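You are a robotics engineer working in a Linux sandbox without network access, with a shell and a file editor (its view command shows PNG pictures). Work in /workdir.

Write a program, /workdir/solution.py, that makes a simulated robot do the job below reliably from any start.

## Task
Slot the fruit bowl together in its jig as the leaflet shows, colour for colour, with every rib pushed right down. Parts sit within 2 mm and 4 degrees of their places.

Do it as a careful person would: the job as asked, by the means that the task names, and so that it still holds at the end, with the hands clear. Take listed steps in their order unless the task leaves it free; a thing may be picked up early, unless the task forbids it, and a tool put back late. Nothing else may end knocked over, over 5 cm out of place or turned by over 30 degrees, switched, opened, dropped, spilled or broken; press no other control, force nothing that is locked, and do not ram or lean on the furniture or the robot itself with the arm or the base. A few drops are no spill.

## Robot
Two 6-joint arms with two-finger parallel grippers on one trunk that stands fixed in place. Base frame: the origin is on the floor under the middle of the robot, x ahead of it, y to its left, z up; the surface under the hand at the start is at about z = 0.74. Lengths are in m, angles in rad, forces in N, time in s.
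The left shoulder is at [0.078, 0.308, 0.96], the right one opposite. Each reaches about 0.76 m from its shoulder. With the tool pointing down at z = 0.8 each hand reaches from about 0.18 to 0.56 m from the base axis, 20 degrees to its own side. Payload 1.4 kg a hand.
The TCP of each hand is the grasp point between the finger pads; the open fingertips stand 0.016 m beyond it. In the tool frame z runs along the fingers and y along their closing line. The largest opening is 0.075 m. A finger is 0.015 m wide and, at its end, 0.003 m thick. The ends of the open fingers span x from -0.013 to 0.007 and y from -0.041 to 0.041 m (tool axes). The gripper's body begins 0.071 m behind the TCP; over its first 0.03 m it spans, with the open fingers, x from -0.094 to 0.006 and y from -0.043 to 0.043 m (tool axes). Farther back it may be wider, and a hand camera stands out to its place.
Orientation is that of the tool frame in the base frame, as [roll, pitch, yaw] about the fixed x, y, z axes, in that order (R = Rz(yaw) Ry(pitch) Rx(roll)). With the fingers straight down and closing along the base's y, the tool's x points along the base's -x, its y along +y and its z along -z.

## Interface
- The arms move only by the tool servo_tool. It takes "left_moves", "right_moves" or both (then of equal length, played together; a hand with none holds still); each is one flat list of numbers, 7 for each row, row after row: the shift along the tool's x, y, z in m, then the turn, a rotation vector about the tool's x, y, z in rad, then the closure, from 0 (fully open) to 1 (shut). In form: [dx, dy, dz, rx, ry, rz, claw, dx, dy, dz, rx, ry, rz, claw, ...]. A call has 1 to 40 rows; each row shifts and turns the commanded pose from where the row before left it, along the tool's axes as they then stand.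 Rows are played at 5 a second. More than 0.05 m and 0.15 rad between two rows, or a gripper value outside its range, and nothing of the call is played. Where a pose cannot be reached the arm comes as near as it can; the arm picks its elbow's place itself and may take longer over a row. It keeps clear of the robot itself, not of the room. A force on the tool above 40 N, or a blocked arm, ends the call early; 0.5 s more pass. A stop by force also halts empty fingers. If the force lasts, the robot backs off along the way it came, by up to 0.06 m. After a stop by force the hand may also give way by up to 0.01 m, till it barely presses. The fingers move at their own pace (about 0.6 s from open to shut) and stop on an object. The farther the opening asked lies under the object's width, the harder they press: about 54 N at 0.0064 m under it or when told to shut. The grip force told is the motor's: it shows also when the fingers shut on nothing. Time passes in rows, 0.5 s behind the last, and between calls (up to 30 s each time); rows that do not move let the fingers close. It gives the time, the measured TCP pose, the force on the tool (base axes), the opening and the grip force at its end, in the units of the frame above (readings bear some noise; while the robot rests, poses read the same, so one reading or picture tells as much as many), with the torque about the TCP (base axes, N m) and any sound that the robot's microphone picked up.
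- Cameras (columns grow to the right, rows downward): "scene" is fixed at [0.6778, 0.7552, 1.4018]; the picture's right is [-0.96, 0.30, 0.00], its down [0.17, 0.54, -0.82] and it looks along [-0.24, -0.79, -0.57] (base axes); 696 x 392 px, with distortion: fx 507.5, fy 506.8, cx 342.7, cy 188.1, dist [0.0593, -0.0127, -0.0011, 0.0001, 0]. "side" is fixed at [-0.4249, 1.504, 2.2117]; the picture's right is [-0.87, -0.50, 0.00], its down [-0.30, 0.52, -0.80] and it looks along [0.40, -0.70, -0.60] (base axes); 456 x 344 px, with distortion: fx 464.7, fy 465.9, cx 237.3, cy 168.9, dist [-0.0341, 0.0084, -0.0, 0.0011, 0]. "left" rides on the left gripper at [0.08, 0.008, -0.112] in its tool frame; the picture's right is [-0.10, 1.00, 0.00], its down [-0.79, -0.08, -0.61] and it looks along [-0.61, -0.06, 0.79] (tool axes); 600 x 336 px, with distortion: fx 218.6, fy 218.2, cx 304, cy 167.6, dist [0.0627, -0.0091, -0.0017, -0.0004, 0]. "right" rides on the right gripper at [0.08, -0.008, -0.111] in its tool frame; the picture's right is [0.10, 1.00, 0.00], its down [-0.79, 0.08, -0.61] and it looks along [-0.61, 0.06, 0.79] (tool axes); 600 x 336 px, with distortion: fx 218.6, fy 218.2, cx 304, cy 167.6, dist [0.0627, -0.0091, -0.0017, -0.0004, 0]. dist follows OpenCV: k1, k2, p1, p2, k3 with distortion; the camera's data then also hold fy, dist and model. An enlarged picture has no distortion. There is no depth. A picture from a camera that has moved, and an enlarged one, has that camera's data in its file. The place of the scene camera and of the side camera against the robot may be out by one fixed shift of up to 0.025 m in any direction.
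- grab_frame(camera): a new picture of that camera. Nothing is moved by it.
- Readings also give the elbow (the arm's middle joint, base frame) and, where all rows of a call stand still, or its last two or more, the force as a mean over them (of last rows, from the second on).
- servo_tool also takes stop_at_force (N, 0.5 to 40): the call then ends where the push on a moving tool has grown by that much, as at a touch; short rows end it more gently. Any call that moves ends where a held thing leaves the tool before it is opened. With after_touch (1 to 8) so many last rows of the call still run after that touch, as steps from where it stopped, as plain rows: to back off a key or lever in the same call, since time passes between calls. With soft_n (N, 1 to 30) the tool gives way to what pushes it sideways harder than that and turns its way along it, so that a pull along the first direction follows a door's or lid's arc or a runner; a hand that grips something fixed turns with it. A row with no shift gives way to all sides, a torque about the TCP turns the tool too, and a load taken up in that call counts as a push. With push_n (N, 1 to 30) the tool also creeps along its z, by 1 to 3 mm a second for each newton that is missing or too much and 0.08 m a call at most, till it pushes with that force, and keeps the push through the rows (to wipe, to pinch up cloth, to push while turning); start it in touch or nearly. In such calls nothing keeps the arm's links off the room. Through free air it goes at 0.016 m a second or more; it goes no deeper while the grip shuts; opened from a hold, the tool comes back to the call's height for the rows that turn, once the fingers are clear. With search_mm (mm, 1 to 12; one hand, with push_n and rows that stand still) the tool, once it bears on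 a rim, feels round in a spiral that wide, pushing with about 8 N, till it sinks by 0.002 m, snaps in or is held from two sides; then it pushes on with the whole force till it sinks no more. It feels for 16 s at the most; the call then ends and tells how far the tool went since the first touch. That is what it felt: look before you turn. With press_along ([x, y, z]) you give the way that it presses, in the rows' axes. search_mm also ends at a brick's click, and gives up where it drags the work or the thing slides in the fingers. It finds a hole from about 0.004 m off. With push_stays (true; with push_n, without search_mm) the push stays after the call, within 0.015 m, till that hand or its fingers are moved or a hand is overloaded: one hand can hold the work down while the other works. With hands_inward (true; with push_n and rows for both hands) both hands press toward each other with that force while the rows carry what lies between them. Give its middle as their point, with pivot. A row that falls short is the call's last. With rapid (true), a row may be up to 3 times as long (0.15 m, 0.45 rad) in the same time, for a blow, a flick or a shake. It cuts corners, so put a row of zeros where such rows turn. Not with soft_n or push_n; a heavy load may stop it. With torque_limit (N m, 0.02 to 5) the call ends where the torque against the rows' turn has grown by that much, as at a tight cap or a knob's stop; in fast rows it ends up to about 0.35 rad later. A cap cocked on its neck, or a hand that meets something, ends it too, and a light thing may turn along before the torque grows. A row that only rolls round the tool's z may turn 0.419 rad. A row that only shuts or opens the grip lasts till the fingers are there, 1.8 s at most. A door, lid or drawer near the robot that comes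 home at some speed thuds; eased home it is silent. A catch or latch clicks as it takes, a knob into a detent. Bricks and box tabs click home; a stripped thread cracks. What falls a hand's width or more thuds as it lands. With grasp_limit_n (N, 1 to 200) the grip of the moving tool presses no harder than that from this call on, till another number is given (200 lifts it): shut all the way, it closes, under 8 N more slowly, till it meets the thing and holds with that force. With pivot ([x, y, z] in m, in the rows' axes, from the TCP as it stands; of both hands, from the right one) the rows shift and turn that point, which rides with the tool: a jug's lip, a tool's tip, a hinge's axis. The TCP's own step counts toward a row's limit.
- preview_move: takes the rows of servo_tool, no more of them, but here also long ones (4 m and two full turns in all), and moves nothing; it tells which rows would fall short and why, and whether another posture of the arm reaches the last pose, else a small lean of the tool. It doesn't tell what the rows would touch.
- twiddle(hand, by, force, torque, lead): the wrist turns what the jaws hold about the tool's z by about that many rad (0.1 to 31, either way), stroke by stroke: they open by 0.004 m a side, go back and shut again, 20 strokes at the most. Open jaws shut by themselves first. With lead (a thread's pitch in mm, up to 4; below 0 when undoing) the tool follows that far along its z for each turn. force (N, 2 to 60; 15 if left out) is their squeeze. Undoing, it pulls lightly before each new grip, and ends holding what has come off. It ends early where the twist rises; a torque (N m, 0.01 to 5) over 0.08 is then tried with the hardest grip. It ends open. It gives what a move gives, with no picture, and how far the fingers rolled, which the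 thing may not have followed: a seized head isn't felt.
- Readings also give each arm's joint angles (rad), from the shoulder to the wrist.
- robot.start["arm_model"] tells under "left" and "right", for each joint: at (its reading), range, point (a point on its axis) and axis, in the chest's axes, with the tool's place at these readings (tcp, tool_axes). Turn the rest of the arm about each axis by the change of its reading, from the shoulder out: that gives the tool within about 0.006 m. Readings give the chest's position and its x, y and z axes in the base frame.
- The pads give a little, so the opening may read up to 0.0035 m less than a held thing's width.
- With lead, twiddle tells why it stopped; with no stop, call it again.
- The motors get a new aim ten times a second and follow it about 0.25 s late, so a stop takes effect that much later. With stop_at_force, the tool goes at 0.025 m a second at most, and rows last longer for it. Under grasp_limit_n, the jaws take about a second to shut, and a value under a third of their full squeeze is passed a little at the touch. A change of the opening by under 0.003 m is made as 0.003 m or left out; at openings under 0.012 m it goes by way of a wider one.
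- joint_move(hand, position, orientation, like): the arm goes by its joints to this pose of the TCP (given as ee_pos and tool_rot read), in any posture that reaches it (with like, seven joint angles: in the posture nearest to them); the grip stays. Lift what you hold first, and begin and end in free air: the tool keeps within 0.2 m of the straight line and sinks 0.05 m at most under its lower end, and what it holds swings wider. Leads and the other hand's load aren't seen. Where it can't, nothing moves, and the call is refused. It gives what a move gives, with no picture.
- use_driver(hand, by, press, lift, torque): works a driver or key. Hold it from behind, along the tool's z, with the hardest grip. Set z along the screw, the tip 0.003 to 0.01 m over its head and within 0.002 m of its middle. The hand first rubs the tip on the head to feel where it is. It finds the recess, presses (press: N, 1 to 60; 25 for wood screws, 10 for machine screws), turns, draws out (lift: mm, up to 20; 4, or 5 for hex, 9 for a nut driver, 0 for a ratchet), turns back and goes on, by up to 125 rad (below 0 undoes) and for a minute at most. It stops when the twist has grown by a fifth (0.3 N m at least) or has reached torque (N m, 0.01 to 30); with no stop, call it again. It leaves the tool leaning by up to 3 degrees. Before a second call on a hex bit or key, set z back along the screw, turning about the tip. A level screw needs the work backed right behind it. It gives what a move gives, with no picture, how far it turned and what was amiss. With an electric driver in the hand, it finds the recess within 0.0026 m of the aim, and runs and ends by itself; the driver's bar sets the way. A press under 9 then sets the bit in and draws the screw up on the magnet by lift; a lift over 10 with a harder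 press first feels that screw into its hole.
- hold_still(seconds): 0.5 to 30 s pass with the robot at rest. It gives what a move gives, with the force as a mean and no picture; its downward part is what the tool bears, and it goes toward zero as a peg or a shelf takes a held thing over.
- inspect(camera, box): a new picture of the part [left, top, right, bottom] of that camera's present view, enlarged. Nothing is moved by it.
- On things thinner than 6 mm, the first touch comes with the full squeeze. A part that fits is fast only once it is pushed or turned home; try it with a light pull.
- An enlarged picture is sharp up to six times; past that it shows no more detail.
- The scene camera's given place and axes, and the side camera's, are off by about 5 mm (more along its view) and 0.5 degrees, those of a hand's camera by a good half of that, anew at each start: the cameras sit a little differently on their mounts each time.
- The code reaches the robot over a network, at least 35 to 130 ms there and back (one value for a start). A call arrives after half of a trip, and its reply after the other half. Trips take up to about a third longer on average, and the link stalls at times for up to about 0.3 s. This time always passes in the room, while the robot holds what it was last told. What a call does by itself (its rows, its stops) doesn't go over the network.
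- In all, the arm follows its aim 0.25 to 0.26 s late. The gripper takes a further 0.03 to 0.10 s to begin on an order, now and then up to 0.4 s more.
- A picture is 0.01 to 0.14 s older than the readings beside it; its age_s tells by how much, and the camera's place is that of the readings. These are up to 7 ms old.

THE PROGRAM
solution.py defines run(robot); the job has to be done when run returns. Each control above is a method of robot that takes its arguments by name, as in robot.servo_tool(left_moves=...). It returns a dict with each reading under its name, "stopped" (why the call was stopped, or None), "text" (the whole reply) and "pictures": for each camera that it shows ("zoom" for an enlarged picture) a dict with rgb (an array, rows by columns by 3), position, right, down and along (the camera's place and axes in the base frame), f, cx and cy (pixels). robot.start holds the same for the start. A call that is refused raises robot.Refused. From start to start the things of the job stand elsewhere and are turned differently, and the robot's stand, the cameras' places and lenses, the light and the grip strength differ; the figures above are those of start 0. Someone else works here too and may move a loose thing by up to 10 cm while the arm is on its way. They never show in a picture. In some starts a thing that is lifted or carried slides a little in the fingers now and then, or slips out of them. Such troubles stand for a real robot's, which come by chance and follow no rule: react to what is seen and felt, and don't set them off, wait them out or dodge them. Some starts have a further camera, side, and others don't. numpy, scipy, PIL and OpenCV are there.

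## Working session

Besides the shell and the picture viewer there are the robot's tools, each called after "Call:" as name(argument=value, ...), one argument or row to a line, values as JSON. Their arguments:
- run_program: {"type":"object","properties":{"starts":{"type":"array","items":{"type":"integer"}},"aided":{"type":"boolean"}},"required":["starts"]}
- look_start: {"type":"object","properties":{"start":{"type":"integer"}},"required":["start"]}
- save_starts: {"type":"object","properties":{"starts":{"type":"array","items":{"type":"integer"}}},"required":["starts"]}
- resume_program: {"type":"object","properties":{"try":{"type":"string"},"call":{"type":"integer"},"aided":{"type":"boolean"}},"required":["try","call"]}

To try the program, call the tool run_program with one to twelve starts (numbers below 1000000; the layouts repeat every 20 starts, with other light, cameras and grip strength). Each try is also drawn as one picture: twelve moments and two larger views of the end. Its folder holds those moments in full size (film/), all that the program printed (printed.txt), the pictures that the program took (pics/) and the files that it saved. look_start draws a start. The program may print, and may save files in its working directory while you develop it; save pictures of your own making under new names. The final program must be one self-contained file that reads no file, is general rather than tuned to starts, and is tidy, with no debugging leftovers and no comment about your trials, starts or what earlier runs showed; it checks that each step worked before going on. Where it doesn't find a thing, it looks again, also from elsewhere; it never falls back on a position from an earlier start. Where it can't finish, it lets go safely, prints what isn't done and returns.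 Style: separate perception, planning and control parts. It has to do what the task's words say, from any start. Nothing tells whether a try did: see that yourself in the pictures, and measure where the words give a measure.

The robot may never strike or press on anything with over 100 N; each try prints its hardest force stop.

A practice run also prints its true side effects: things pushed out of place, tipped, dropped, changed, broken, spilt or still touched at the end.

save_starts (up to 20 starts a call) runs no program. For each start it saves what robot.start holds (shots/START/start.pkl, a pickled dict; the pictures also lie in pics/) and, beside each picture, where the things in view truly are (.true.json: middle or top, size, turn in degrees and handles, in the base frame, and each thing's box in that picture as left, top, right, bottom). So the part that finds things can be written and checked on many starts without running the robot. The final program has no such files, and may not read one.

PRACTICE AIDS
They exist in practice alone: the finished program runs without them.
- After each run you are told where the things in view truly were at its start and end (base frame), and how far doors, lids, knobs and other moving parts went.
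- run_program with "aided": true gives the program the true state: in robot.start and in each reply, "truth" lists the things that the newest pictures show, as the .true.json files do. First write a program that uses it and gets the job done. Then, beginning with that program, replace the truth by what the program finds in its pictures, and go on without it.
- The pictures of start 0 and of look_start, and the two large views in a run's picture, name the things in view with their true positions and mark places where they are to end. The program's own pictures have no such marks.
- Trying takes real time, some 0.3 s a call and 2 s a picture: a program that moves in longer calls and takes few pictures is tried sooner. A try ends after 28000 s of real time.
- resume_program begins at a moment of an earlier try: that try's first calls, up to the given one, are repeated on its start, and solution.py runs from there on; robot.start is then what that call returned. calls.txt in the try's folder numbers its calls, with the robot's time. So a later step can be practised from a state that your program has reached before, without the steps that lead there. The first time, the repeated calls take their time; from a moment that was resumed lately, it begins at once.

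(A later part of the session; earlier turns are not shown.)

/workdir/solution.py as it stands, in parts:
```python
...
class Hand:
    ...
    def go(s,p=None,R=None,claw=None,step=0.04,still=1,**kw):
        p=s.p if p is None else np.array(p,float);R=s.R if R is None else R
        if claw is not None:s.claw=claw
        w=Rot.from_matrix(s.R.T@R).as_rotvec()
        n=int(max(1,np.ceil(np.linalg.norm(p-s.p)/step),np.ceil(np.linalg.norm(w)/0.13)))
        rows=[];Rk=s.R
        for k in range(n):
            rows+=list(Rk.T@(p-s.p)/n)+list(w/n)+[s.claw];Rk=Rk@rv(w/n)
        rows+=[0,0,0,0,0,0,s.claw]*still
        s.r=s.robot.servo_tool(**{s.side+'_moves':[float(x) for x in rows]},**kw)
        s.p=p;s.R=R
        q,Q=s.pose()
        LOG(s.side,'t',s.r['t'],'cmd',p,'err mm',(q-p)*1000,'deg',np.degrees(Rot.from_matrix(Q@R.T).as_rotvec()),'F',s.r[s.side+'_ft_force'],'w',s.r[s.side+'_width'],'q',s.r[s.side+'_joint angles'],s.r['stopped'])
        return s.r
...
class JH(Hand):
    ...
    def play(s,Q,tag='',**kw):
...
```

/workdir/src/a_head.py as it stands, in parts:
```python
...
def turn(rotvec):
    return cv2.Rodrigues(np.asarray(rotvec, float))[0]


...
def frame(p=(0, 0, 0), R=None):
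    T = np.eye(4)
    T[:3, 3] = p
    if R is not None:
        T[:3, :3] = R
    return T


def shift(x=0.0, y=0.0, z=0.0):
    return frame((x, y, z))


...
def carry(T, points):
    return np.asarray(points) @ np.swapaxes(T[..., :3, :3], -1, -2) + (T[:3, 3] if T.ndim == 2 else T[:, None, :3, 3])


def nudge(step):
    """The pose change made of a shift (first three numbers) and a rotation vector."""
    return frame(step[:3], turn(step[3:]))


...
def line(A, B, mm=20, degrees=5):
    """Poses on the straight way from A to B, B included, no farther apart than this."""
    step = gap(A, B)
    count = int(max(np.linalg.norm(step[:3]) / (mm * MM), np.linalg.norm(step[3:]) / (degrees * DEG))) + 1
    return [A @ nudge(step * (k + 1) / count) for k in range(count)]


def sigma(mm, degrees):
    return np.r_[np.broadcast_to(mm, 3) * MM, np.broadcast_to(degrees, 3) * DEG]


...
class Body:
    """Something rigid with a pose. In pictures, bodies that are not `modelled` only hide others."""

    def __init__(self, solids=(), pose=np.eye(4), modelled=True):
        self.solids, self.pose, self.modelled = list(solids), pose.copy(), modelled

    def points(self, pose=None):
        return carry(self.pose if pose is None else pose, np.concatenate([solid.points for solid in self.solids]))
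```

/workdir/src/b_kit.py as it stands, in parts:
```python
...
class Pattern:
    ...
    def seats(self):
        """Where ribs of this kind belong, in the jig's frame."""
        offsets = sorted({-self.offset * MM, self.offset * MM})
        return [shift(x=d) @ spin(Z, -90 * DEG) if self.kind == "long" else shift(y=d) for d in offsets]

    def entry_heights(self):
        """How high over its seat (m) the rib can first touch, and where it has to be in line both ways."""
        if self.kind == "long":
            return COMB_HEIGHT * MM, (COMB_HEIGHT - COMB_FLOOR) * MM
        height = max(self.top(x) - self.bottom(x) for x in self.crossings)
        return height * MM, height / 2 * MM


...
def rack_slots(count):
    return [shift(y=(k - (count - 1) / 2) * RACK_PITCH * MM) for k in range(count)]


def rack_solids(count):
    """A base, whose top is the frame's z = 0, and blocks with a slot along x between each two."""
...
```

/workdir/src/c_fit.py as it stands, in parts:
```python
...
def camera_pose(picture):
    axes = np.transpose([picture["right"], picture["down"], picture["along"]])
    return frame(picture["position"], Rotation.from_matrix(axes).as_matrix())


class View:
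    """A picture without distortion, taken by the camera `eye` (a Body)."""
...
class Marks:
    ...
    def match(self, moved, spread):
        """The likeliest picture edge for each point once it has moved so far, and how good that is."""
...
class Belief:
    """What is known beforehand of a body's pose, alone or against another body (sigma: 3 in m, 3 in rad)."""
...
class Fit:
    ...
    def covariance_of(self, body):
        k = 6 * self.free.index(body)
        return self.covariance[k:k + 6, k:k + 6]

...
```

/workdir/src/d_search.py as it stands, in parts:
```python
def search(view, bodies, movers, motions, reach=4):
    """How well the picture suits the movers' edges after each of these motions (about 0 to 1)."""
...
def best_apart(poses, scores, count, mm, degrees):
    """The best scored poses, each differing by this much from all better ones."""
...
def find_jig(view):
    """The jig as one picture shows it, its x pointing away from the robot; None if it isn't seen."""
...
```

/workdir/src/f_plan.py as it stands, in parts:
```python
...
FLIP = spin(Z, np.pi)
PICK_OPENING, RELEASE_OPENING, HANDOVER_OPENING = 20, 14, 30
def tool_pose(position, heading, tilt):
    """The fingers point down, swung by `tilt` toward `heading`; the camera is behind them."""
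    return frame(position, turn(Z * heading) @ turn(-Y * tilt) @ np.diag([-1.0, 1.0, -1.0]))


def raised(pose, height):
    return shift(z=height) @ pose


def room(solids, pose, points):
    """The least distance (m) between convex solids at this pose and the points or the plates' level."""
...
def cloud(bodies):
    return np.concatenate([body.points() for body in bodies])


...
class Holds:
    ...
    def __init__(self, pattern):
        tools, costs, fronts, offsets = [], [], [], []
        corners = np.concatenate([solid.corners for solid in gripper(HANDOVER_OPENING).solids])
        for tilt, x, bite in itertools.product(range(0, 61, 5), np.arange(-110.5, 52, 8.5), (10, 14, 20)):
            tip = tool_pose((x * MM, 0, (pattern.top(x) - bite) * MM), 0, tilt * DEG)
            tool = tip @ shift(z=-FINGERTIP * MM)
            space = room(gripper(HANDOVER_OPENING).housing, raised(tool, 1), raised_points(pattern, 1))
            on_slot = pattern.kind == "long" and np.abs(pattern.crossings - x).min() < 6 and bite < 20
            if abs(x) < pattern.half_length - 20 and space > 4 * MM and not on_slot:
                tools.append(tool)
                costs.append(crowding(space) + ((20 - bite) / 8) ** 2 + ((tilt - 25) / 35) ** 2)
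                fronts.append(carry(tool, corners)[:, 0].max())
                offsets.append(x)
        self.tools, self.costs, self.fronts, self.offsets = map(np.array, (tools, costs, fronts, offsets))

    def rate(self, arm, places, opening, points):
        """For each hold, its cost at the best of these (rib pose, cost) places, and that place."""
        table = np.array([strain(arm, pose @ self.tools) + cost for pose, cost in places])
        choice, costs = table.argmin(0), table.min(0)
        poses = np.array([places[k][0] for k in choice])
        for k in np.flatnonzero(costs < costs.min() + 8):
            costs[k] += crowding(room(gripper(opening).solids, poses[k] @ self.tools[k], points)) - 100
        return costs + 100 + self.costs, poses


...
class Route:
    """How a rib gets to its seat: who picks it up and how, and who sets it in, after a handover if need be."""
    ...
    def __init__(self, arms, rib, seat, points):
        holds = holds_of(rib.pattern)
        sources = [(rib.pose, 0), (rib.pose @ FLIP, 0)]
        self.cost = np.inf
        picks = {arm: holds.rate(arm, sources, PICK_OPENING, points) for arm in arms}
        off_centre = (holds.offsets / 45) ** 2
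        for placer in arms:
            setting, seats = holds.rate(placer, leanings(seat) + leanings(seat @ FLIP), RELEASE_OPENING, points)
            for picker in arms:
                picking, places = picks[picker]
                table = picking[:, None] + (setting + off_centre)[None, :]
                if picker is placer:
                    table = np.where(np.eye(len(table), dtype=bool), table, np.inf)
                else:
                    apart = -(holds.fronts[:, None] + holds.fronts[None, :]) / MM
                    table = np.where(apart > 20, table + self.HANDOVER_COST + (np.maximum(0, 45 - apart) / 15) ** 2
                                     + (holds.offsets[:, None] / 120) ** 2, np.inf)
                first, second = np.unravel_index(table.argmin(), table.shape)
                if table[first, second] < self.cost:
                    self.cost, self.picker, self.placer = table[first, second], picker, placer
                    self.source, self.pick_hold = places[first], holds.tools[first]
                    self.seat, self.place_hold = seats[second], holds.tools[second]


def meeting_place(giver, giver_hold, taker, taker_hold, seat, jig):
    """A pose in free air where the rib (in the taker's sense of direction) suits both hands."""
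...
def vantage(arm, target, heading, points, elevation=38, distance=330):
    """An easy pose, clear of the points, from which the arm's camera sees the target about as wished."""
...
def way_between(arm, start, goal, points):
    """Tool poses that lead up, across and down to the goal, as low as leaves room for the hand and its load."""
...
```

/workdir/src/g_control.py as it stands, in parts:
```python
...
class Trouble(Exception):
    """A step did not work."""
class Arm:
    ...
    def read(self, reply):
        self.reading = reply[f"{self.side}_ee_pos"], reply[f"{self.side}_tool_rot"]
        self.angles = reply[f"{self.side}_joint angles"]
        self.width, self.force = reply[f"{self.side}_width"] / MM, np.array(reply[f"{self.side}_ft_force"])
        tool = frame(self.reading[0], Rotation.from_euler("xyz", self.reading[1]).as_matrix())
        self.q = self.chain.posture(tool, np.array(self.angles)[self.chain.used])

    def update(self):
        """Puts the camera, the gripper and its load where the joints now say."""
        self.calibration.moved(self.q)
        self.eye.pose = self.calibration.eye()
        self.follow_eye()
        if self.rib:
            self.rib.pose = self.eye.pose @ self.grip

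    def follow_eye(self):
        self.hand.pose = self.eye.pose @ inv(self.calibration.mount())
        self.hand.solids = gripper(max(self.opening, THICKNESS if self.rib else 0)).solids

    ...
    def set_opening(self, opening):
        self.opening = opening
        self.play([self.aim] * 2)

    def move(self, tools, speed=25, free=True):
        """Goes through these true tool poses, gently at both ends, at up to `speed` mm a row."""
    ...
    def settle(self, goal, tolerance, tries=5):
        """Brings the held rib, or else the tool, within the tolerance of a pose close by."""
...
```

```bash
cd /workdir && df -h . | tail -1 && python3 - <<'E'
s=open('/workdir/src/f_plan.py').read()
s=s.replace("((tilt - 25) / 35) ** 2","((tilt - 25) / 22) ** 2")
s=s.replace('''    def rate(self, arm, places, opening, points):
        """For each hold, its cost at the best of these (rib pose, cost) places, and that place."""''','''    def rate(self, arm, places, opening, points, short_by=0.0):
        """For each hold, its cost at the best of these (rib pose, cost) places, and that place."""''')
s=s.replace("room(gripper(opening).solids, poses[k] @ self.tools[k], points)) - 100","room(gripper(opening).solids, raised(poses[k] @ self.tools[k], short_by), points)) - 100")
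s=s.replace("RELEASE_OPENING, points)\n","RELEASE_OPENING, points,\n                                        0 if rib.pattern.kind == \"long\" else 9 * MM)\n")
open('/workdir/src/f_plan.py','w').write(s)
E
cat > src/h_job.py <<'E'
# ======================================================================================
# Control: the job
# ======================================================================================

class Job:
    def __init__(self, robot):
        self.robot = robot
        self.arms = [Arm(robot, "left"), Arm(robot, "right")]
        self.jig, self.racks, self.ribs, self.seated = None, [], [], {}

    def other(self, arm):
        return self.arms[arm is self.arms[0]]

    def things(self):
        return [self.jig] + self.racks + self.ribs

    def obstacles(self, arm):
        return cloud([body for body in self.things() if body is not arm.rib] + [self.other(arm).hand])

    def travel(self, arm, goal):
        way = way_between(arm, arm.hand.pose, goal, self.obstacles(arm))
        if way is None:
            raise Trouble(f"the {arm.side} hand has no free way")
        arm.move(way)

    def look(self, arms, loose=(), focus=None, loaded=False):
        """Fixes the cameras, the held ribs and the loose things; gives the fit."""
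        views = [arm.view(None if arm.rib else focus) for arm in arms]
        beliefs = [Belief(body, spread) for body, spread in loose]
        for arm in arms:
            doubt = sigma(5, 1.2) if loaded and arm.rib else np.maximum(2 * arm.calibration.doubt(), sigma(1.5, 0.4))
            beliefs.append(Belief(arm.eye, doubt))
            if arm.rib:
                beliefs.append(Belief(arm.rib, sigma((3, 1, 3), (0.8, 3, 0.8)), arm.eye, frame(arm.hold()[:3, 3])))
        bodies = self.things() + [arm.hand for arm in self.arms]
        keep("before", self, views, beliefs)
        fit = Fit(views, bodies, beliefs, (10, 6, 4, 3), lambda: [arm.follow_eye() for arm in arms])
        keep("after", self, views, fit, bodies)
        fixed = [body for body in self.things() if body not in fit.free]
        fit.poses = {body: body.pose for body in fit.free}
        for arm in arms:
            note(" eye", arm.side, gap(arm.calibration.eye(), arm.eye.pose) / U6, "sup %.2f" % fit.support(*fixed, eye=arm.eye))
            if arm.rib:
                note(" grip", gap(arm.eye.pose @ arm.grip, arm.rib.pose) / U6, "sup", np.array([fit.support(arm.rib, eye=a.eye) for a in arms]), "doubt", fit.doubt(arm.rib) / U6)
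                arm.grip = inv(arm.eye.pose) @ arm.rib.pose
            if fit.support(*fixed, eye=arm.eye) > 0.4 and not (loaded and arm.rib):
                arm.calibration.learn(arm.eye.pose, fit.covariance_of(arm.eye))
            arm.update()
        return fit

    def first_look(self, arm):
        view = arm.view()
        told = arm.eye.pose
        turns = [frame(R=turn(np.array(step) * DEG)) for step in
                 itertools.product(range(-10, 11), range(-10, 11), range(-6, 7, 2))]
        motions = told @ np.array(turns) @ inv(told)
        scores = search(view, [self.jig, arm.hand], [self.jig], motions, 3)
        found = []
        for pose in best_apart(inv(motions) @ told, scores, 4, 1, 2.5):
            arm.eye.pose = pose
            fit = Fit([view], [self.jig, arm.hand], [Belief(arm.eye, sigma(20, 4))], (8, 6, 4, 3), arm.follow_eye)
            found.append((fit.support(self.jig), arm.eye.pose, fit.covariance_of(arm.eye)))
        support, pose, covariance = max(found, key=lambda entry: entry[0])
        note("first look", arm.side, np.array([entry[0] for entry in found]), gap(told, pose) / U6)
        if support < 0.5:
            raise Trouble("the jig is not seen")
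        arm.calibration.learn(pose, covariance)
        arm.update()

    def heading_to(self, arm, angle):
        """The heading that looks at the jig from this far round to the arm's own side."""
        yaw = np.arctan2(self.jig.pose[1, 0], self.jig.pose[0, 0])
        return yaw + angle * DEG * (-1 if arm.side == "left" else 1)

    def survey(self):
        picture = self.robot.start["pictures"]["scene"]
        self.jig = find_jig(View(picture, Body(pose=camera_pose(picture))))
        middle = self.jig.pose[:3, 3]
        for arm in self.arms:
            for angle, elevation, distance in ((50, 55, 420), (75, 45, 380), (45, 38, 400)):
                self.travel(arm, vantage(arm, middle, self.heading_to(arm, angle), self.obstacles(arm), elevation, distance))
                self.first_look(arm)
        names = {p.name: p for p in PATTERNS}
        for kind, y, woods in (("long", 265, "walnut padauk maple walnut maple padauk"), ("short", -281, "padauk oak maple maple walnut oak padauk")):
            woods = woods.split()
            rack = Body(rack_solids(len(woods)), self.jig.pose @ shift(y=y * MM))
            self.racks.append(rack)
            self.ribs += [Rib(names[f"{kind} {wood} rib"], rack.pose @ slot) for wood, slot in zip(woods, rack_slots(len(woods)))]
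        self.look(self.arms)

    def stand_back(self, arm):
        self.travel(arm, vantage(arm, self.jig.pose[:3, 3], self.heading_to(arm, 65), self.obstacles(arm), 42, 470))

    def watch(self, arm):
        self.travel(arm, vantage(arm, self.jig.pose[:3, 3], self.heading_to(arm, 50), self.obstacles(arm), 36, 350))

    def grasp(self, arm, rib, hold, opening, helper=None):
        """Comes down on the rib and pinches it."""
        arm.opening = opening
        loose = [] if helper else [(rib, sigma((4, 1, 0.3), (2, 0.3, 0.7)))]
        lookers = [arm] + ([helper] if helper else [])
        self.travel(arm, raised(rib.pose @ FLIP @ hold if helper else rib.pose @ hold, 45 * MM))
        for height in (24 * MM, 0):
            self.look(lookers, loose)
            goal = raised(rib.pose @ FLIP @ hold if helper else rib.pose @ hold, height)
            arm.move(line(arm.hand.pose, goal, 5), 12)
            arm.settle(goal, sigma((1.5, 1.2, 1.5), 1.2), 4)
        self.look(lookers, loose)
        if helper:
            rib.pose = rib.pose @ FLIP
        hold = inv(rib.pose) @ arm.hand.pose
        note("grasp", arm.side, gap(goal, arm.hand.pose) / U6)
        arm.set_opening(0)
        note("width", arm.width)
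        if not 2 < arm.width < THICKNESS + 2:
            raise Trouble(f"the {arm.side} hand missed the {rib.pattern.name}")
        hold = tool_pose(hold[:3, 3] * (1, 0, 1), 0, np.arctan2(hold[0, 2], -hold[2, 2]))
        if helper:
            helper.rib = None
        arm.rib, arm.grip = rib, inv(hold @ arm.calibration.mount())
        arm.update()

    def rise(self, arm, height):
        arm.move(line(arm.hand.pose, raised(arm.hand.pose, height), 5), 15)

    def hand_over(self, giver, taker, route):
        rib = giver.rib
        place = meeting_place(giver, giver.hold(), taker, route.place_hold, route.seat, self.jig)
        self.travel(giver, place @ FLIP @ giver.hold())
        self.grasp(taker, rib, route.place_hold, HANDOVER_OPENING, giver)
        giver.set_opening(HANDOVER_OPENING)
        self.rise(giver, 40 * MM)

    def align(self, arm, goal, focus):
        tolerance = sigma((0.7, 0.6, 2.5), (1.2, 0.8, 0.3))
        for _ in range(4):
            self.look(self.arms, focus=focus)
            error = gap(arm.rib.pose, goal)
            note(" align", error / U6)
            if (np.abs(error) < 1.3 * tolerance).all():
                return True
            arm.settle(goal, tolerance, 3)
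        return False

    def insert(self, arm, seat):
        rib, watcher = arm.rib, self.other(arm)
        first, gate = rib.pattern.entry_heights()
        self.travel(arm, raised(seat, first + 25 * MM) @ arm.hold())
        watcher.opening = WIDEST
        self.watch(watcher)
        focus = np.r_[self.jig.solids[1].corners, self.jig.solids[2].corners]
        focus = np.r_[carry(self.jig.pose, focus), rib.points(seat), rib.points(raised(seat, first))]
        self.look(self.arms, focus=focus)
        for height in (first + 4 * MM, gate + 4 * MM):
            arm.move(line(arm.hand.pose, raised(seat, height) @ arm.hold(), 4), 8)
            self.align(arm, raised(seat, height), focus)
        points = self.obstacles(arm)
        low = next(h for h in np.arange(0, 30) * MM if room(gripper(RELEASE_OPENING).solids, raised(seat, h + 1e-9) @ arm.hold(), points) > 0.5 * MM)
        note("low", low / MM)
        arm.move(line(arm.hand.pose, raised(seat, low) @ arm.hold(), 3), 5, free=False)
        for k in range(4):
            fit = self.look(self.arms, focus=focus, loaded=True)
            error = gap(seat, fit.poses[rib])
            note("pushed", k, error / U6, "model", gap(seat, rib.pose) / U6, "F", arm.force, "lag", (arm.aim - arm.q) * 1000)
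            if low > 0 and error[2] < low + 2 * MM:
                break
            if k < 3:
                arm.play([arm.chain.solve(raised(arm.chain.forward(arm.aim), -5 * MM), arm.aim)[0]])
        arm.play([(arm.aim + arm.q) / 2, arm.q])
        arm.rib, rib.pose = None, fit.poses[rib]
        arm.set_opening(RELEASE_OPENING)
        self.rise(arm, 35 * MM)
        rib.pose = seat @ nudge(gap(seat, rib.pose) * 0.5)
        fit = self.look(self.arms, [(rib, sigma((1, 1, 5), (1.5, 2, 0.4)))], focus)
        note("RELEASED", rib.pattern.name, gap(seat, rib.pose) / U6, "sup %.2f" % fit.support(rib))

    def fit_rib(self, rib, seat):
        route = Route(self.arms, rib, seat, cloud([body for body in self.things() if body is not rib]))
        note("ROUTE", rib.pattern.name, route.picker.side, route.pick_hold[:3, 3] / MM, route.placer.side, route.place_hold[:3, 3] / MM, route.cost)
        rib.pose = route.source
        self.stand_back(self.other(route.picker))
        self.grasp(route.picker, rib, route.pick_hold, PICK_OPENING)
        self.rise(route.picker, 30 * MM)
        if route.placer is not route.picker:
            self.hand_over(route.picker, route.placer, route)
            self.stand_back(route.picker)
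        self.insert(route.placer, route.seat)
        self.seated[rib] = seat

    def assemble(self):
        self.survey()
        for pattern in PATTERNS[:LIMIT]:
            for seat in pattern.seats():
                rib = next(rib for rib in self.ribs if rib.pattern is pattern and rib not in self.seated)
                self.fit_rib(rib, self.jig.pose @ seat)
        for arm in self.arms:
            self.stand_back(arm)


def run(robot):
    Job(robot).assemble()
E
cat > devtail.py <<'E'

# ---- development only ----
import pickle as _pk, time as _time, traceback as _tb
np.set_printoptions(precision=1,suppress=True,linewidth=220,floatmode='fixed')
U6=sigma(1,1)
_LOG=[];_N=dict(call=0,look=0,t0=_time.time())
def note(*a):
    with open('log.txt','a') as f: print('%4d'%_N['call'],*[np.round(x,2).tolist() if isinstance(x,np.ndarray) and np.abs(x).max()<1.01 and len(x)<6 else x for x in a],file=f)
def _overlay(view,m,sc):
    im=np.clip(view.rgb,0,255).astype(np.uint8)[:,:,::-1].copy()
    for p,s in zip(np.round(m.pixels).astype(int),sc): im[p[1],p[0]]=(0,255,0) if s>0.4 else (255,0,255)
    return im
def keep(tag,*a):
    if tag=='play':
        arm,r=a;_LOG.append(dict(tag=tag,call=_N['call'],side=arm.side,q=arm.q,aim=arm.aim,F=arm.force,tq=r[arm.side+'_wrist_torque'],w=arm.width,t=r['t'],text=r['text'] if 'sound' in r['text'].lower() or 'hear' in r['text'].lower() else ''))
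    if tag in('before','after'):
        job=a[0];_LOG.append(dict(tag=tag,call=_N['call'],eyes={m.side:m.eye.pose for m in job.arms},q={m.side:m.q for m in job.arms},aim={m.side:m.aim for m in job.arms},play={m.side:m.calibration.play for m in job.arms},
            state={m.side:m.calibration.state.copy() for m in job.arms},opening={m.side:m.opening for m in job.arms},held={m.side:job.ribs.index(m.rib) if m.rib else None for m in job.arms},
            ribs=[(r.pattern.name,r.pose) for r in job.ribs],jig=job.jig.pose,racks=[r.pose for r in job.racks]))
    if tag=='after':
        fit=a[2];ims=[_overlay(m.view,m,s) for m,s in zip(fit.marks,fit.scores)]
        ims=[cv2.copyMakeBorder(i,0,max(j.shape[0] for j in ims)-i.shape[0],0,0,0) for i in ims]
        if ims: cv2.imwrite('look%04d.jpg'%_N['call'],np.hstack(ims),[cv2.IMWRITE_JPEG_QUALITY,90])
class _Robot:
    def __init__(s,r): s._r=r;s.start=r.start;s.Refused=r.Refused
    def __getattr__(s,n):
        def f(**k):
            _N['call']+=1;r=getattr(s._r,n)(**k)
            if r.get('stopped'): note('STOPPED',r['stopped'],r['text'][:300])
            if n=='servo_tool':
                extra=[l for l in r['text'].split('\n') if not l.startswith(('t:','left','right','chest'))]
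                if extra: note('TEXT',extra)
            return r
        return f
_run=run
def run(robot):
    try: _run(_Robot(robot))
    except Exception: note(_tb.format_exc());print(_tb.format_exc()[-600:])
    note('real time',round(_time.time()-_N['t0']))
    _pk.dump(({k:v for k,v in robot.start.items() if k!='pictures'},_LOG),open('log.pkl','wb'))
E
cat > build.py <<'E'
import glob,sys,re
src=''.join(open(f).read() for f in sorted(glob.glob('/workdir/src/*.py')))
if 'final' in sys.argv:
    src=''.join(l for l in src.splitlines(True) if not re.match(r'\s*(note|keep)\(',l))
else:
    src+=open('/workdir/devtail.py').read()+'\n'.join(a for a in sys.argv[1:])+'\n'
compile(src,'solution.py','exec')
open('/workdir/solution.py','w').write(src)
E
python3 build.py LIMIT=2 && python3 /tmp/plan_test.py 0 | cut -c1-200
```

```text
/dev/vda        252G  1.7G   80G   3% /
long walnut rib [-17.   0.] 2.8s cost 5.7 left x -17 z 17 tilt 35 [0.4 0.7 1.8 0.1 1.7 0.2] room 4 | left x -17 z 17 tilt 35 [ 0.51  1.17  0.83  0.86  1.01 -1.09] room 13 lean 0
long walnut rib [17.  0.] 2.8s cost 7.2 left x -110 z 41 tilt 45 [ 0.1  0.3  2.5 -0.4  1.6  0. ] room 6 | right x -9 z 17 tilt 30 [ 0.38  1.1   0.96  0.82  1.11 -1.03] room 11 lean 0
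     meet [-70.  -0. 100.   0.   0.  90.]
long padauk rib [-51.   0.] 3.4s cost 4.5 left x -8 z 26 tilt 25 [0.3 0.8 1.5 0.4 1.6 0.2] room 7 | left x -8 z 26 tilt 25 [ 0.6   1.09  0.92  0.91  1.19 -1.03] room 12 lean 0
long padauk rib [51.  0.] 2.0s cost 7.9 left x -110 z 43 tilt 35 [-0.1  0.4  2.3 -0.1  1.5 -0.1] room 7 | right x -17 z 22 tilt 40 [ 0.28  1.18  0.83  0.82  0.93 -1.08] room 9 lean 0
     meet [-70.  -0. 100.   0.   0.  90.]
long maple rib [-85.   0.] 3.2s cost 0.0 left x 0 z 28 tilt 25 [0.2 0.8 1.4 0.4 1.6 0.1] room 11 | left x 0 z 28 tilt 25 [ 0.65  0.95  1.17  0.77  1.2  -0.98] room 12 lean 0
long maple rib [85.  0.] 1.6s cost 13.9 left x -42 z 29 tilt 30 [ 0.1  0.6  1.8  0.2  1.5 -0. ] room 19 | right x -76 z 45 tilt 45 [ 0.14  1.2   0.72  0.94  0.82 -1.24] room 6 lean -2
     meet [-70.     20.    100.     -1.571  -1.571  89.99 ]
short walnut rib [0. 0.] 4.0s cost 8.5 right x -102 z 43 tilt 10 [0.  0.5 2.  0.5 1.6 0.1] room 6 | right x -102 z 43 tilt 10 [0.61 0.84 1.31 0.86 1.69 0.7 ] room 4 lean 0
short padauk rib [  0. -34.] 3.7s cost 5.4 right x -34 z 20 tilt 15 [-0.3  0.7  1.7  0.5  1.5 -0.2] room 7 | right x -34 z 20 tilt 15 [0.48 0.93 1.23 0.75 1.72 0.57] room 1 lean 0
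short padauk rib [ 0. 34.] 3.7s cost 6.5 right x -34 z 20 tilt 20 [0.2 0.6 1.8 0.4 1.7 0.3] room 7 | right x -34 z 20 tilt 20 [0.61 1.05 1.01 0.8  1.8  0.68] room 0 lean 0
short oak rib [  0. -68.] 3.8s cost 6.4 right x 0 z 29 tilt 20 [-0.2  0.7  1.7  0.4  1.5 -0.1] room 7 | right x 0 z 29 tilt 20 [0.4  0.89 1.29 0.65 1.74 0.48] room 1 lean 0
short oak rib [ 0. 68.] 3.5s cost 8.4 right x -34 z 30 tilt 25 [0.1 0.5 2.  0.2 1.7 0.2] room 15 | right x -34 z 30 tilt 25 [0.68 1.09 0.91 0.81 1.88 0.74] room -1 lean 0
short maple rib [   0. -102.] 3.5s cost 6.9 right x 0 z 37 tilt 20 [-0.1  0.6  1.7  0.4  1.6 -0. ] room 7 | right x 0 z 37 tilt 20 [0.34 0.81 1.4  0.61 1.72 0.42] room -1 lean 0
short maple rib [  0. 102.] 3.2s cost 10.9 right x -85 z 43 tilt 40 [-0.   0.2  2.5 -0.3  1.6  0.1] room 30 | left x -68 z 47 tilt 10 [0.51 0.93 1.12 0.92 1.64 0.4 ] room -0 lean 0
     meet None
```

Call:
run_program(
  starts=[0],
)

```text
start 0: the program ran to its end; ended at 257 s after 226 calls; force stops 0; side effects: none; picture: runs/010_start0/film.png
truly, at the start (base frame, m): long maple rib middle [0.558, 0.203, 0.785], turned -6.0 degrees; long padauk rib middle [0.568, 0.298, 0.785], turned -6.0 degrees; long walnut rib middle [0.551, 0.139, 0.785], turned -6.0 degrees; long walnut rib middle [0.561, 0.235, 0.785], turned -6.0 degrees; long padauk rib middle [0.555, 0.171, 0.785], turned -6.0 degrees; long maple rib middle [0.565, 0.267, 0.785], turned -6.0 degrees; short maple rib middle [0.499, -0.356, 0.785], turned -6.0 degrees; short oak rib middle [0.509, -0.26, 0.784], turned -6.0 degrees; short padauk rib middle [0.493, -0.42, 0.784], turned -6.0 degrees; short walnut rib middle [0.506, -0.292, 0.784], turned -6.0 degrees; short padauk rib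 middle [0.513, -0.229, 0.784], turned -6.0 degrees; short oak rib middle [0.496, -0.388, 0.784], turned -6.0 degrees; short maple rib middle [0.503, -0.324, 0.785], turned -6.0 degrees
truly, at the end (base frame, m): long maple rib middle [0.558, 0.203, 0.785], turned -6.0 degrees; long padauk rib middle [0.583, -0.05, 0.785], turned -96.0 degrees; long walnut rib middle [0.515, -0.043, 0.785], turned -96.0 degrees; long walnut rib middle [0.549, -0.047, 0.785], turned -96.0 degrees; long padauk rib middle [0.481, -0.039, 0.785], turned -96.0 degrees; long maple rib middle [0.565, 0.267, 0.785], turned -6.0 degrees; short maple rib middle [0.499, -0.356, 0.785], turned -6.0 degrees; short oak rib middle [0.509, -0.26, 0.784], turned -6.0 degrees; short padauk rib middle [0.493, -0.42, 0.784], turned -6.0 degrees; short walnut rib middle [0.506, -0.292, 0.784], turned -6.0 degrees; short padauk rib middle [0.513, -0.229, 0.784], turned -6.0 degrees; short oak rib middle [0.496, -0.388, 0.784], turned -6.0 degrees; short maple rib middle [0.503, -0.324, 0.785], turned -6.0 degrees; bowl leaflet middle [0.78, -0.167, 0.873], turned -97.0 degrees
```

```bash
cd /workdir && head -150 runs/010_start0/log.txt | cut -c1-170 | sed 's/  */ /g'; tail -1 runs/010_start0/log.txt
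```

```text
 2 jig [0.2 0.3 0.4 0.6 0.7 0.9]
 2 way left 18.0 0.964
 4 first look left [0.85, 0.85, 0.54, 0.45] [-18.6 -3.6 -8.1 -1.1 0.2 -1.4]
 4 way left 18.0 0.951
 6 first look left [0.92, 0.92, 0.92, 0.63] [-2.3 -1.8 -0.5 -0.2 0.2 0.3]
 6 way left 18.0 0.944
 8 first look left [0.93, 0.93, 0.93, 0.59] [-1.8 -1.2 -0.3 -0.0 0.1 0.1]
 8 way right 18.0 1.006
 10 first look right [0.83, 0.84, 0.58, 0.3] [ 15.5 -14.5 -7.8 0.7 -0.9 5.0]
 10 way right 18.0 0.95
 12 first look right [0.93, 0.93, 0.93, 0.64] [ 2.9 2.5 -3.6 0.0 -0.0 0.0]
 12 way right 18.0 0.943
 14 first look right [0.92, 0.92, 0.92, 0.53] [-0.3 0.7 1.2 0.1 -0.0 -0.2]
 16 eye left [-0.8 -0.7 0.3 -0.0 0.1 0.1] sup 0.86
 16 eye right [ 1.4 -0.1 0.4 -0.0 -0.2 -0.1] sup 0.83
 16 ROUTE long walnut rib left [-26.2 0.0 29.9] left [-26.2 0.0 29.9] 6.2909574554860175
 16 way right 18.0 0.944
 17 way left 18.0 0.844
 19 eye left [-1.8 0.9 0.5 -0.1 -0.3 -0.1] sup 0.85
 20 settle left [-1.4 1.3 -0.1 -0.1 -0.0 -0.1]
 21 settle left [-1.2 -0.4 -0.8 0.4 0.2 -0.1]
 22 eye left [-0.0 -0.5 -0.0 0.1 0.0 0.0] sup 0.84
 23 settle left [-1.2 0.6 0.9 -0.1 -0.1 -0.1]
 24 eye left [ 0.1 0.3 -0.1 0.0 0.1 0.1] sup 0.79
 24 grasp left [ 1.5 -0.2 -1.1 0.0 0.1 0.1]
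 25 width 5.1000000000000005
 26 way left 18.0 0.825
 27 way right 18.0 0.907
 30 eye left [-1.3 -0.1 -1.4 0.1 0.1 -0.1] sup 0.83
 30 grip [ 0.0 1.0 -0.1 0.1 0.0 -0.3] sup [0.57, 0.82] doubt [0.5 0.3 0.3 0.4 0.2 0.1]
 30 eye right [-0.6 1.3 0.7 0.1 -0.0 -0.1] sup 0.88
 33 eye left [-0.1 0.3 -0.5 0.0 0.0 0.1] sup 0.87
 33 grip [-0.1 0.1 -0.1 -0.1 0.0 0.1] sup [0.57, 0.8] doubt [0.4 0.2 0.3 0.4 0.2 0.1]
 33 eye right [-0.2 0.3 0.1 0.1 0.0 0.0] sup 0.87
 33 align [ 0.8 -1.0 -2.8 -0.1 -0.2 -0.1]
 33 settle left [ 0.8 -1.0 -2.8 -0.1 -0.2 -0.1]
 34 settle left [-0.0 0.6 0.2 0.3 -0.0 -0.0]
 36 eye left [-0.1 -0.4 0.2 -0.0 0.0 -0.1] sup 0.86
 36 grip [-0.1 0.1 -0.1 -0.1 0.0 0.0] sup [0.54, 0.81] doubt [0.4 0.2 0.3 0.4 0.2 0.1]
 36 eye right [-0.1 0.2 0.1 0.0 0.0 0.0] sup 0.87
 36 align [ 0.3 1.8 0.7 0.5 -0.0 -0.0]
 36 settle left [ 0.3 1.8 0.7 0.5 -0.0 -0.0]
 37 settle left [-1.5 -1.9 -0.9 -0.1 0.3 0.0]
 38 settle left [ 1.2 1.7 2.8 0.6 -0.3 -0.1]
 41 eye left [-0.3 -0.4 -0.0 0.0 0.0 -0.1] sup 0.85
 41 grip [ 0.0 -0.0 0.0 -0.0 -0.0 -0.0] sup [0.55, 0.8] doubt [0.4 0.2 0.3 0.4 0.2 0.1]
 41 eye right [-0.1 -0.1 0.1 0.0 -0.1 -0.0] sup 0.87
 41 align [-0.6 -0.1 0.6 0.1 0.2 -0.0]
 44 eye left [ 0.3 0.5 -0.0 -0.0 -0.0 0.1] sup 0.86
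 44 grip [-0.1 0.1 -0.1 -0.0 -0.0 0.0] sup [0.25, 0.8] doubt [0.5 0.3 0.4 0.4 0.2 0.1]
 44 eye right [ 0.1 0.0 0.0 0.0 0.0 -0.0] sup 0.87
 44 align [ 0.9 -0.1 2.6 -0.2 -0.1 -0.1]
 44 settle left [ 0.9 -0.1 2.6 -0.2 -0.1 -0.1]
 45 settle left [ 0.4 -0.4 2.4 -0.2 -0.0 0.0]
 47 eye left [-0.1 0.2 -0.2 0.0 0.0 0.0] sup 0.84
 47 grip [-0.0 0.0 -0.0 0.0 0.0 0.0] sup [0.25, 0.8] doubt [0.4 0.3 0.4 0.4 0.2 0.1]
 47 eye right [-0.0 0.0 0.0 0.0 -0.0 -0.0] sup 0.87
 47 align [ 0.9 0.1 2.4 -0.2 -0.1 0.1]
 47 low 0.0
 50 eye left [ 0.1 -0.1 0.1 0.0 -0.0 0.0] sup 0.87
 50 grip [-0.1 0.1 -0.2 -0.1 -0.0 0.0] sup [0.14, 0.82] doubt [0.5 0.3 0.4 0.4 0.2 0.1]
 50 eye right [ 0.0 -0.1 0.0 -0.0 0.0 -0.0] sup 0.88
 50 pushed 0 [-0.3 0.0 1.0 0.1 -0.1 -0.1] model [-0.3 0.0 1.1 0.1 -0.1 -0.0] F [0.6, -0.4, 0.4] lag [ 0.5 18.0 -2.9 -1.7 -8.8 6.4]
 53 eye left [-0.1 0.2 -0.0 0.0 -0.0 0.0] sup 0.88
 53 grip [-0.1 0.1 -0.1 0.0 0.1 0.0] sup [0.13, 0.83] doubt [0.5 0.3 0.4 0.4 0.2 0.1]
 53 eye right [ 0.1 -0.1 -0.0 -0.0 0.0 -0.0] sup 0.88
 53 pushed 1 [-0.4 0.1 -0.0 0.1 -0.0 -0.0] model [-0.4 0.3 -0.2 0.1 -0.0 -0.0] F [1.5 0.3 2.5] lag [ 1.2 22.6 3.3 -12.7 -8.8 6.7]
 56 eye left [-0.1 0.5 -0.2 0.0 -0.0 0.0] sup 0.88
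 56 grip [-0.0 0.0 -0.0 -0.0 0.0 0.0] sup [0.13, 0.82] doubt [0.5 0.3 0.4 0.4 0.2 0.1]
 56 eye right [ 0.0 -0.0 0.0 -0.0 -0.0 -0.0] sup 0.88
 56 pushed 2 [-0.4 0.1 -0.1 0.1 -0.0 -0.0] model [-0.4 0.2 -0.6 0.1 -0.0 -0.0] F [-2.1 1.0 4.5] lag [ 1.0 29.7 7.9 -24.5 -8.8 6.4]
 59 eye left [-0.1 0.6 -0.4 0.0 -0.0 0.0] sup 0.87
 59 grip [ 0.0 -0.1 0.1 0.0 0.0 -0.0] sup [0.11, 0.83] doubt [0.5 0.3 0.4 0.4 0.2 0.1]
 59 eye right [ 0.2 -0.1 0.0 -0.0 -0.0 -0.0] sup 0.88
 59 pushed 3 [-0.3 0.1 0.0 0.1 0.0 -0.0] model [-0.1 0.3 -0.6 0.1 -0.0 0.0] F [-3.2 2.1 6.0] lag [ 0.1 37.3 12.6 -36.0 -8.8 5.5]
 64 eye left [-0.5 -1.1 -0.1 0.1 -0.0 -0.1] sup 0.87
 64 eye right [-0.1 0.1 0.1 0.0 0.0 -0.0] sup 0.88
 64 RELEASED long walnut rib [-0.2 -0.3 0.3 0.0 -0.0 -0.0] sup 0.66
 64 ROUTE long walnut rib left [-121.8 0.0 52.4] right [-16.5 0.0 30.4] 6.964581107292649
 64 way right 18.0 0.905
 65 way left 18.0 0.872
 67 eye left [-0.5 -0.3 -0.2 0.1 -0.2 -0.1] sup 0.83
 68 settle left [-0.4 0.4 0.1 -0.1 -0.3 -0.1]
 69 eye left [ 0.2 -0.1 -0.1 0.1 -0.1 0.0] sup 0.81
 70 settle left [-0.1 0.1 0.8 -0.0 -0.1 -0.1]
 71 eye left [-0.1 0.1 -0.3 0.2 -0.0 -0.1] sup 0.81
 71 grasp left [ 1.2 0.0 -1.2 -0.0 0.2 0.1]
 72 width 5.1000000000000005
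 73 way left 18.0 0.892
 74 way right 18.0 0.921
 77 eye right [ 2.0 1.2 -0.4 0.4 -0.1 -0.2] sup 0.80
 77 eye left [-0.1 0.4 -0.4 -0.2 0.2 -0.1] sup 0.86
 77 grip [ 1.5 -0.4 0.7 -0.2 -0.3 -0.3] sup [0.77, 0.65] doubt [2.7 0.4 1.8 0.5 0.8 0.2]
 78 settle right [-0.2 -0.6 0.4 -0.1 -0.0 0.1]
 80 eye right [ 0.7 0.9 0.2 0.1 -0.1 -0.1] sup 0.80
 80 eye left [-0.1 0.0 -0.1 -0.0 0.0 -0.0] sup 0.85
 80 grip [ 0.2 -0.0 -0.0 0.1 -0.0 -0.0] sup [0.86, 0.62] doubt [1.9 0.4 1.2 0.5 0.6 0.1]
 81 settle right [ 0.0 -1.0 -0.6 -0.0 0.1 0.2]
 83 eye right [ 0.3 0.5 0.2 0.2 -0.1 -0.0] sup 0.84
 83 eye left [-0.0 -0.1 0.1 -0.0 0.0 -0.0] sup 0.84
 83 grip [ 2.0 -0.1 1.0 -0.1 -0.4 0.0] sup [0.76, 0.61] doubt [1.4 0.3 0.7 0.3 0.3 0.1]
 83 grasp right [-0.2 1.4 0.3 0.0 -0.1 -0.2]
 84 width 5.1000000000000005
 86 way left 18.0 0.96
 87 way right 18.0 0.863
 88 way left 18.0 0.907
 91 eye left [-0.0 0.3 0.2 0.1 0.0 0.1] sup 0.84
 91 eye right [-0.2 1.1 -1.0 0.1 -0.1 -0.0] sup 0.84
 91 grip [ 1.8 0.1 -1.0 -0.0 -0.5 -0.1] sup [0.81, 0.47] doubt [0.3 0.2 0.2 0.3 0.1 0.1]
 94 eye left [-0.3 0.1 -0.0 0.0 0.0 0.0] sup 0.84
 94 eye right [-0.2 0.1 -0.2 0.0 -0.0 0.0] sup 0.85
 94 grip [ 0.0 0.0 -0.0 -0.0 -0.0 0.0] sup [0.84, 0.31] doubt [0.3 0.2 0.2 0.3 0.1 0.1]
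 94 align [ 0.6 -1.4 0.8 0.0 0.1 0.1]
 94 settle right [ 0.6 -1.4 0.8 0.0 0.1 0.1]
 95 settle right [ 0.4 0.3 1.8 0.3 0.0 -0.3]
 96 settle right [ 0.6 -0.2 1.6 0.1 -0.1 -0.2]
 98 eye left [-0.2 0.0 -0.0 0.0 0.0 0.0] sup 0.83
 98 eye right [ 0.2 -0.9 0.1 0.0 0.1 0.0] sup 0.84
 98 grip [ 0.0 0.0 -0.0 -0.0 -0.0 0.1] sup [0.85, 0.3] doubt [0.3 0.2 0.2 0.3 0.1 0.1]
 98 align [ 0.7 -0.5 2.3 0.1 -0.0 -0.1]
 101 eye left [-0.1 0.1 0.0 0.0 0.0 0.0] sup 0.84
 101 eye right [-0.4 0.5 -0.2 -0.0 0.0 -0.1] sup 0.84
 101 grip [-0.1 0.0 -0.0 0.1 0.0 -0.0] sup [0.87, 0.28] doubt [0.3 0.3 0.2 0.4 0.1 0.1]
 101 align [ 0.4 -0.3 0.9 -0.2 -0.0 0.1]
 101 low 0.0
 104 eye left [-0.1 0.0 0.1 0.0 -0.0 -0.0] sup 0.85
 104 eye right [-0.1 0.1 -0.1 0.0 0.0 -0.1] sup 0.84
 104 grip [ 0.0 0.2 0.0 0.2 -0.0 -0.0] sup [0.84, 0.22] doubt [0.4 0.4 0.2 0.4 0.2 0.1]
 104 pushed 0 [-0.3 0.5 0.3 0.3 -0.0 0.0] model [-0.2 0.5 0.2 0.4 -0.0 -0.1] F [-0.2 -0.2 1.6] lag [ 2.3 16.7 5.0 -6.2 5.5 -2.5]
 107 eye left [-0.1 0.1 -0.1 0.0 -0.0 -0.0] sup 0.85
 107 eye right [-0.0 0.3 -0.2 0.0 0.0 -0.1] sup 0.84
 107 grip [ 0.0 0.2 -0.0 0.2 0.0 -0.0] sup [0.83, 0.23] doubt [0.4 0.3 0.2 0.4 0.2 0.1]
 107 pushed 1 [-0.3 0.7 0.2 0.5 0.0 -0.0] model [-0.2 0.7 -0.1 0.5 -0.0 -0.1] F [-0.3 -1.1 3.2] lag [ 2.3 24.2 9.8 -18.3 5.3 -2.7]
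 110 eye left [-0.0 -0.0 0.0 -0.0 -0.0 -0.0] sup 0.84
 110 eye right [-0.2 0.8 -0.4 0.0 0.0 -0.1] sup 0.84
 110 grip [-0.1 0.2 -0.0 0.2 0.1 -0.0] sup [0.82, 0.25] doubt [0.4 0.3 0.2 0.4 0.2 0.1]
 110 pushed 2 [-0.4 0.8 0.2 0.7 0.1 -0.1] model [-0.3 0.9 -0.6 0.8 0.0 -0.1] F [-0.8 -0.3 5.6] lag [ 2.1 32.3 12.3 -28.7 4.8 -2.6]
 113 eye left [-0.1 0.0 -0.1 -0.0 0.0 -0.0] sup 0.85
 113 eye right [-0.1 1.1 -0.5 0.0 0.0 -0.1] sup 0.84
 113 grip [-0.1 -0.1 -0.0 0.0 0.0 0.0] sup [0.8, 0.24] doubt [0.4 0.3 0.2 0.4 0.2 0.1]
 113 pushed 3 [-0.4 0.7 0.2 0.7 0.1 -0.1] model [-0.4 0.7 -0.9 0.8 0.1 -0.1] F [ 0.3 -0.8 7.6] lag [ 1.9 40.2 16.3 -40.5 4.8 -2.9]
 118 eye left [-0.0 -0.0 0.2 0.0 0.0 -0.0] sup 0.86
 118 eye right [ 0.4 -0.9 0.1 0.1 -0.0 0.1] sup 0.85
 118 RELEASED long walnut rib [-0.4 0.3 0.2 0.0 0.1 -0.0] sup 0.77
 118 ROUTE long padauk rib left [-16.5 0.0 39.8] left [-16.5 0.0 39.8] 4.613664348194432
 118 way right 18.0 0.829
 119 way left 18.0 0.854
 121 eye left [-0.7 0.9 -0.1 -0.1 -0.1 -0.0] sup 0.81
 122 settle left [-0.4 0.2 -0.0 0.0 -0.1 -0.0]
 123 eye left [ 0.0 -0.2 0.1 0.0 -0.0 -0.0] sup 0.79
 226 real time 261
```

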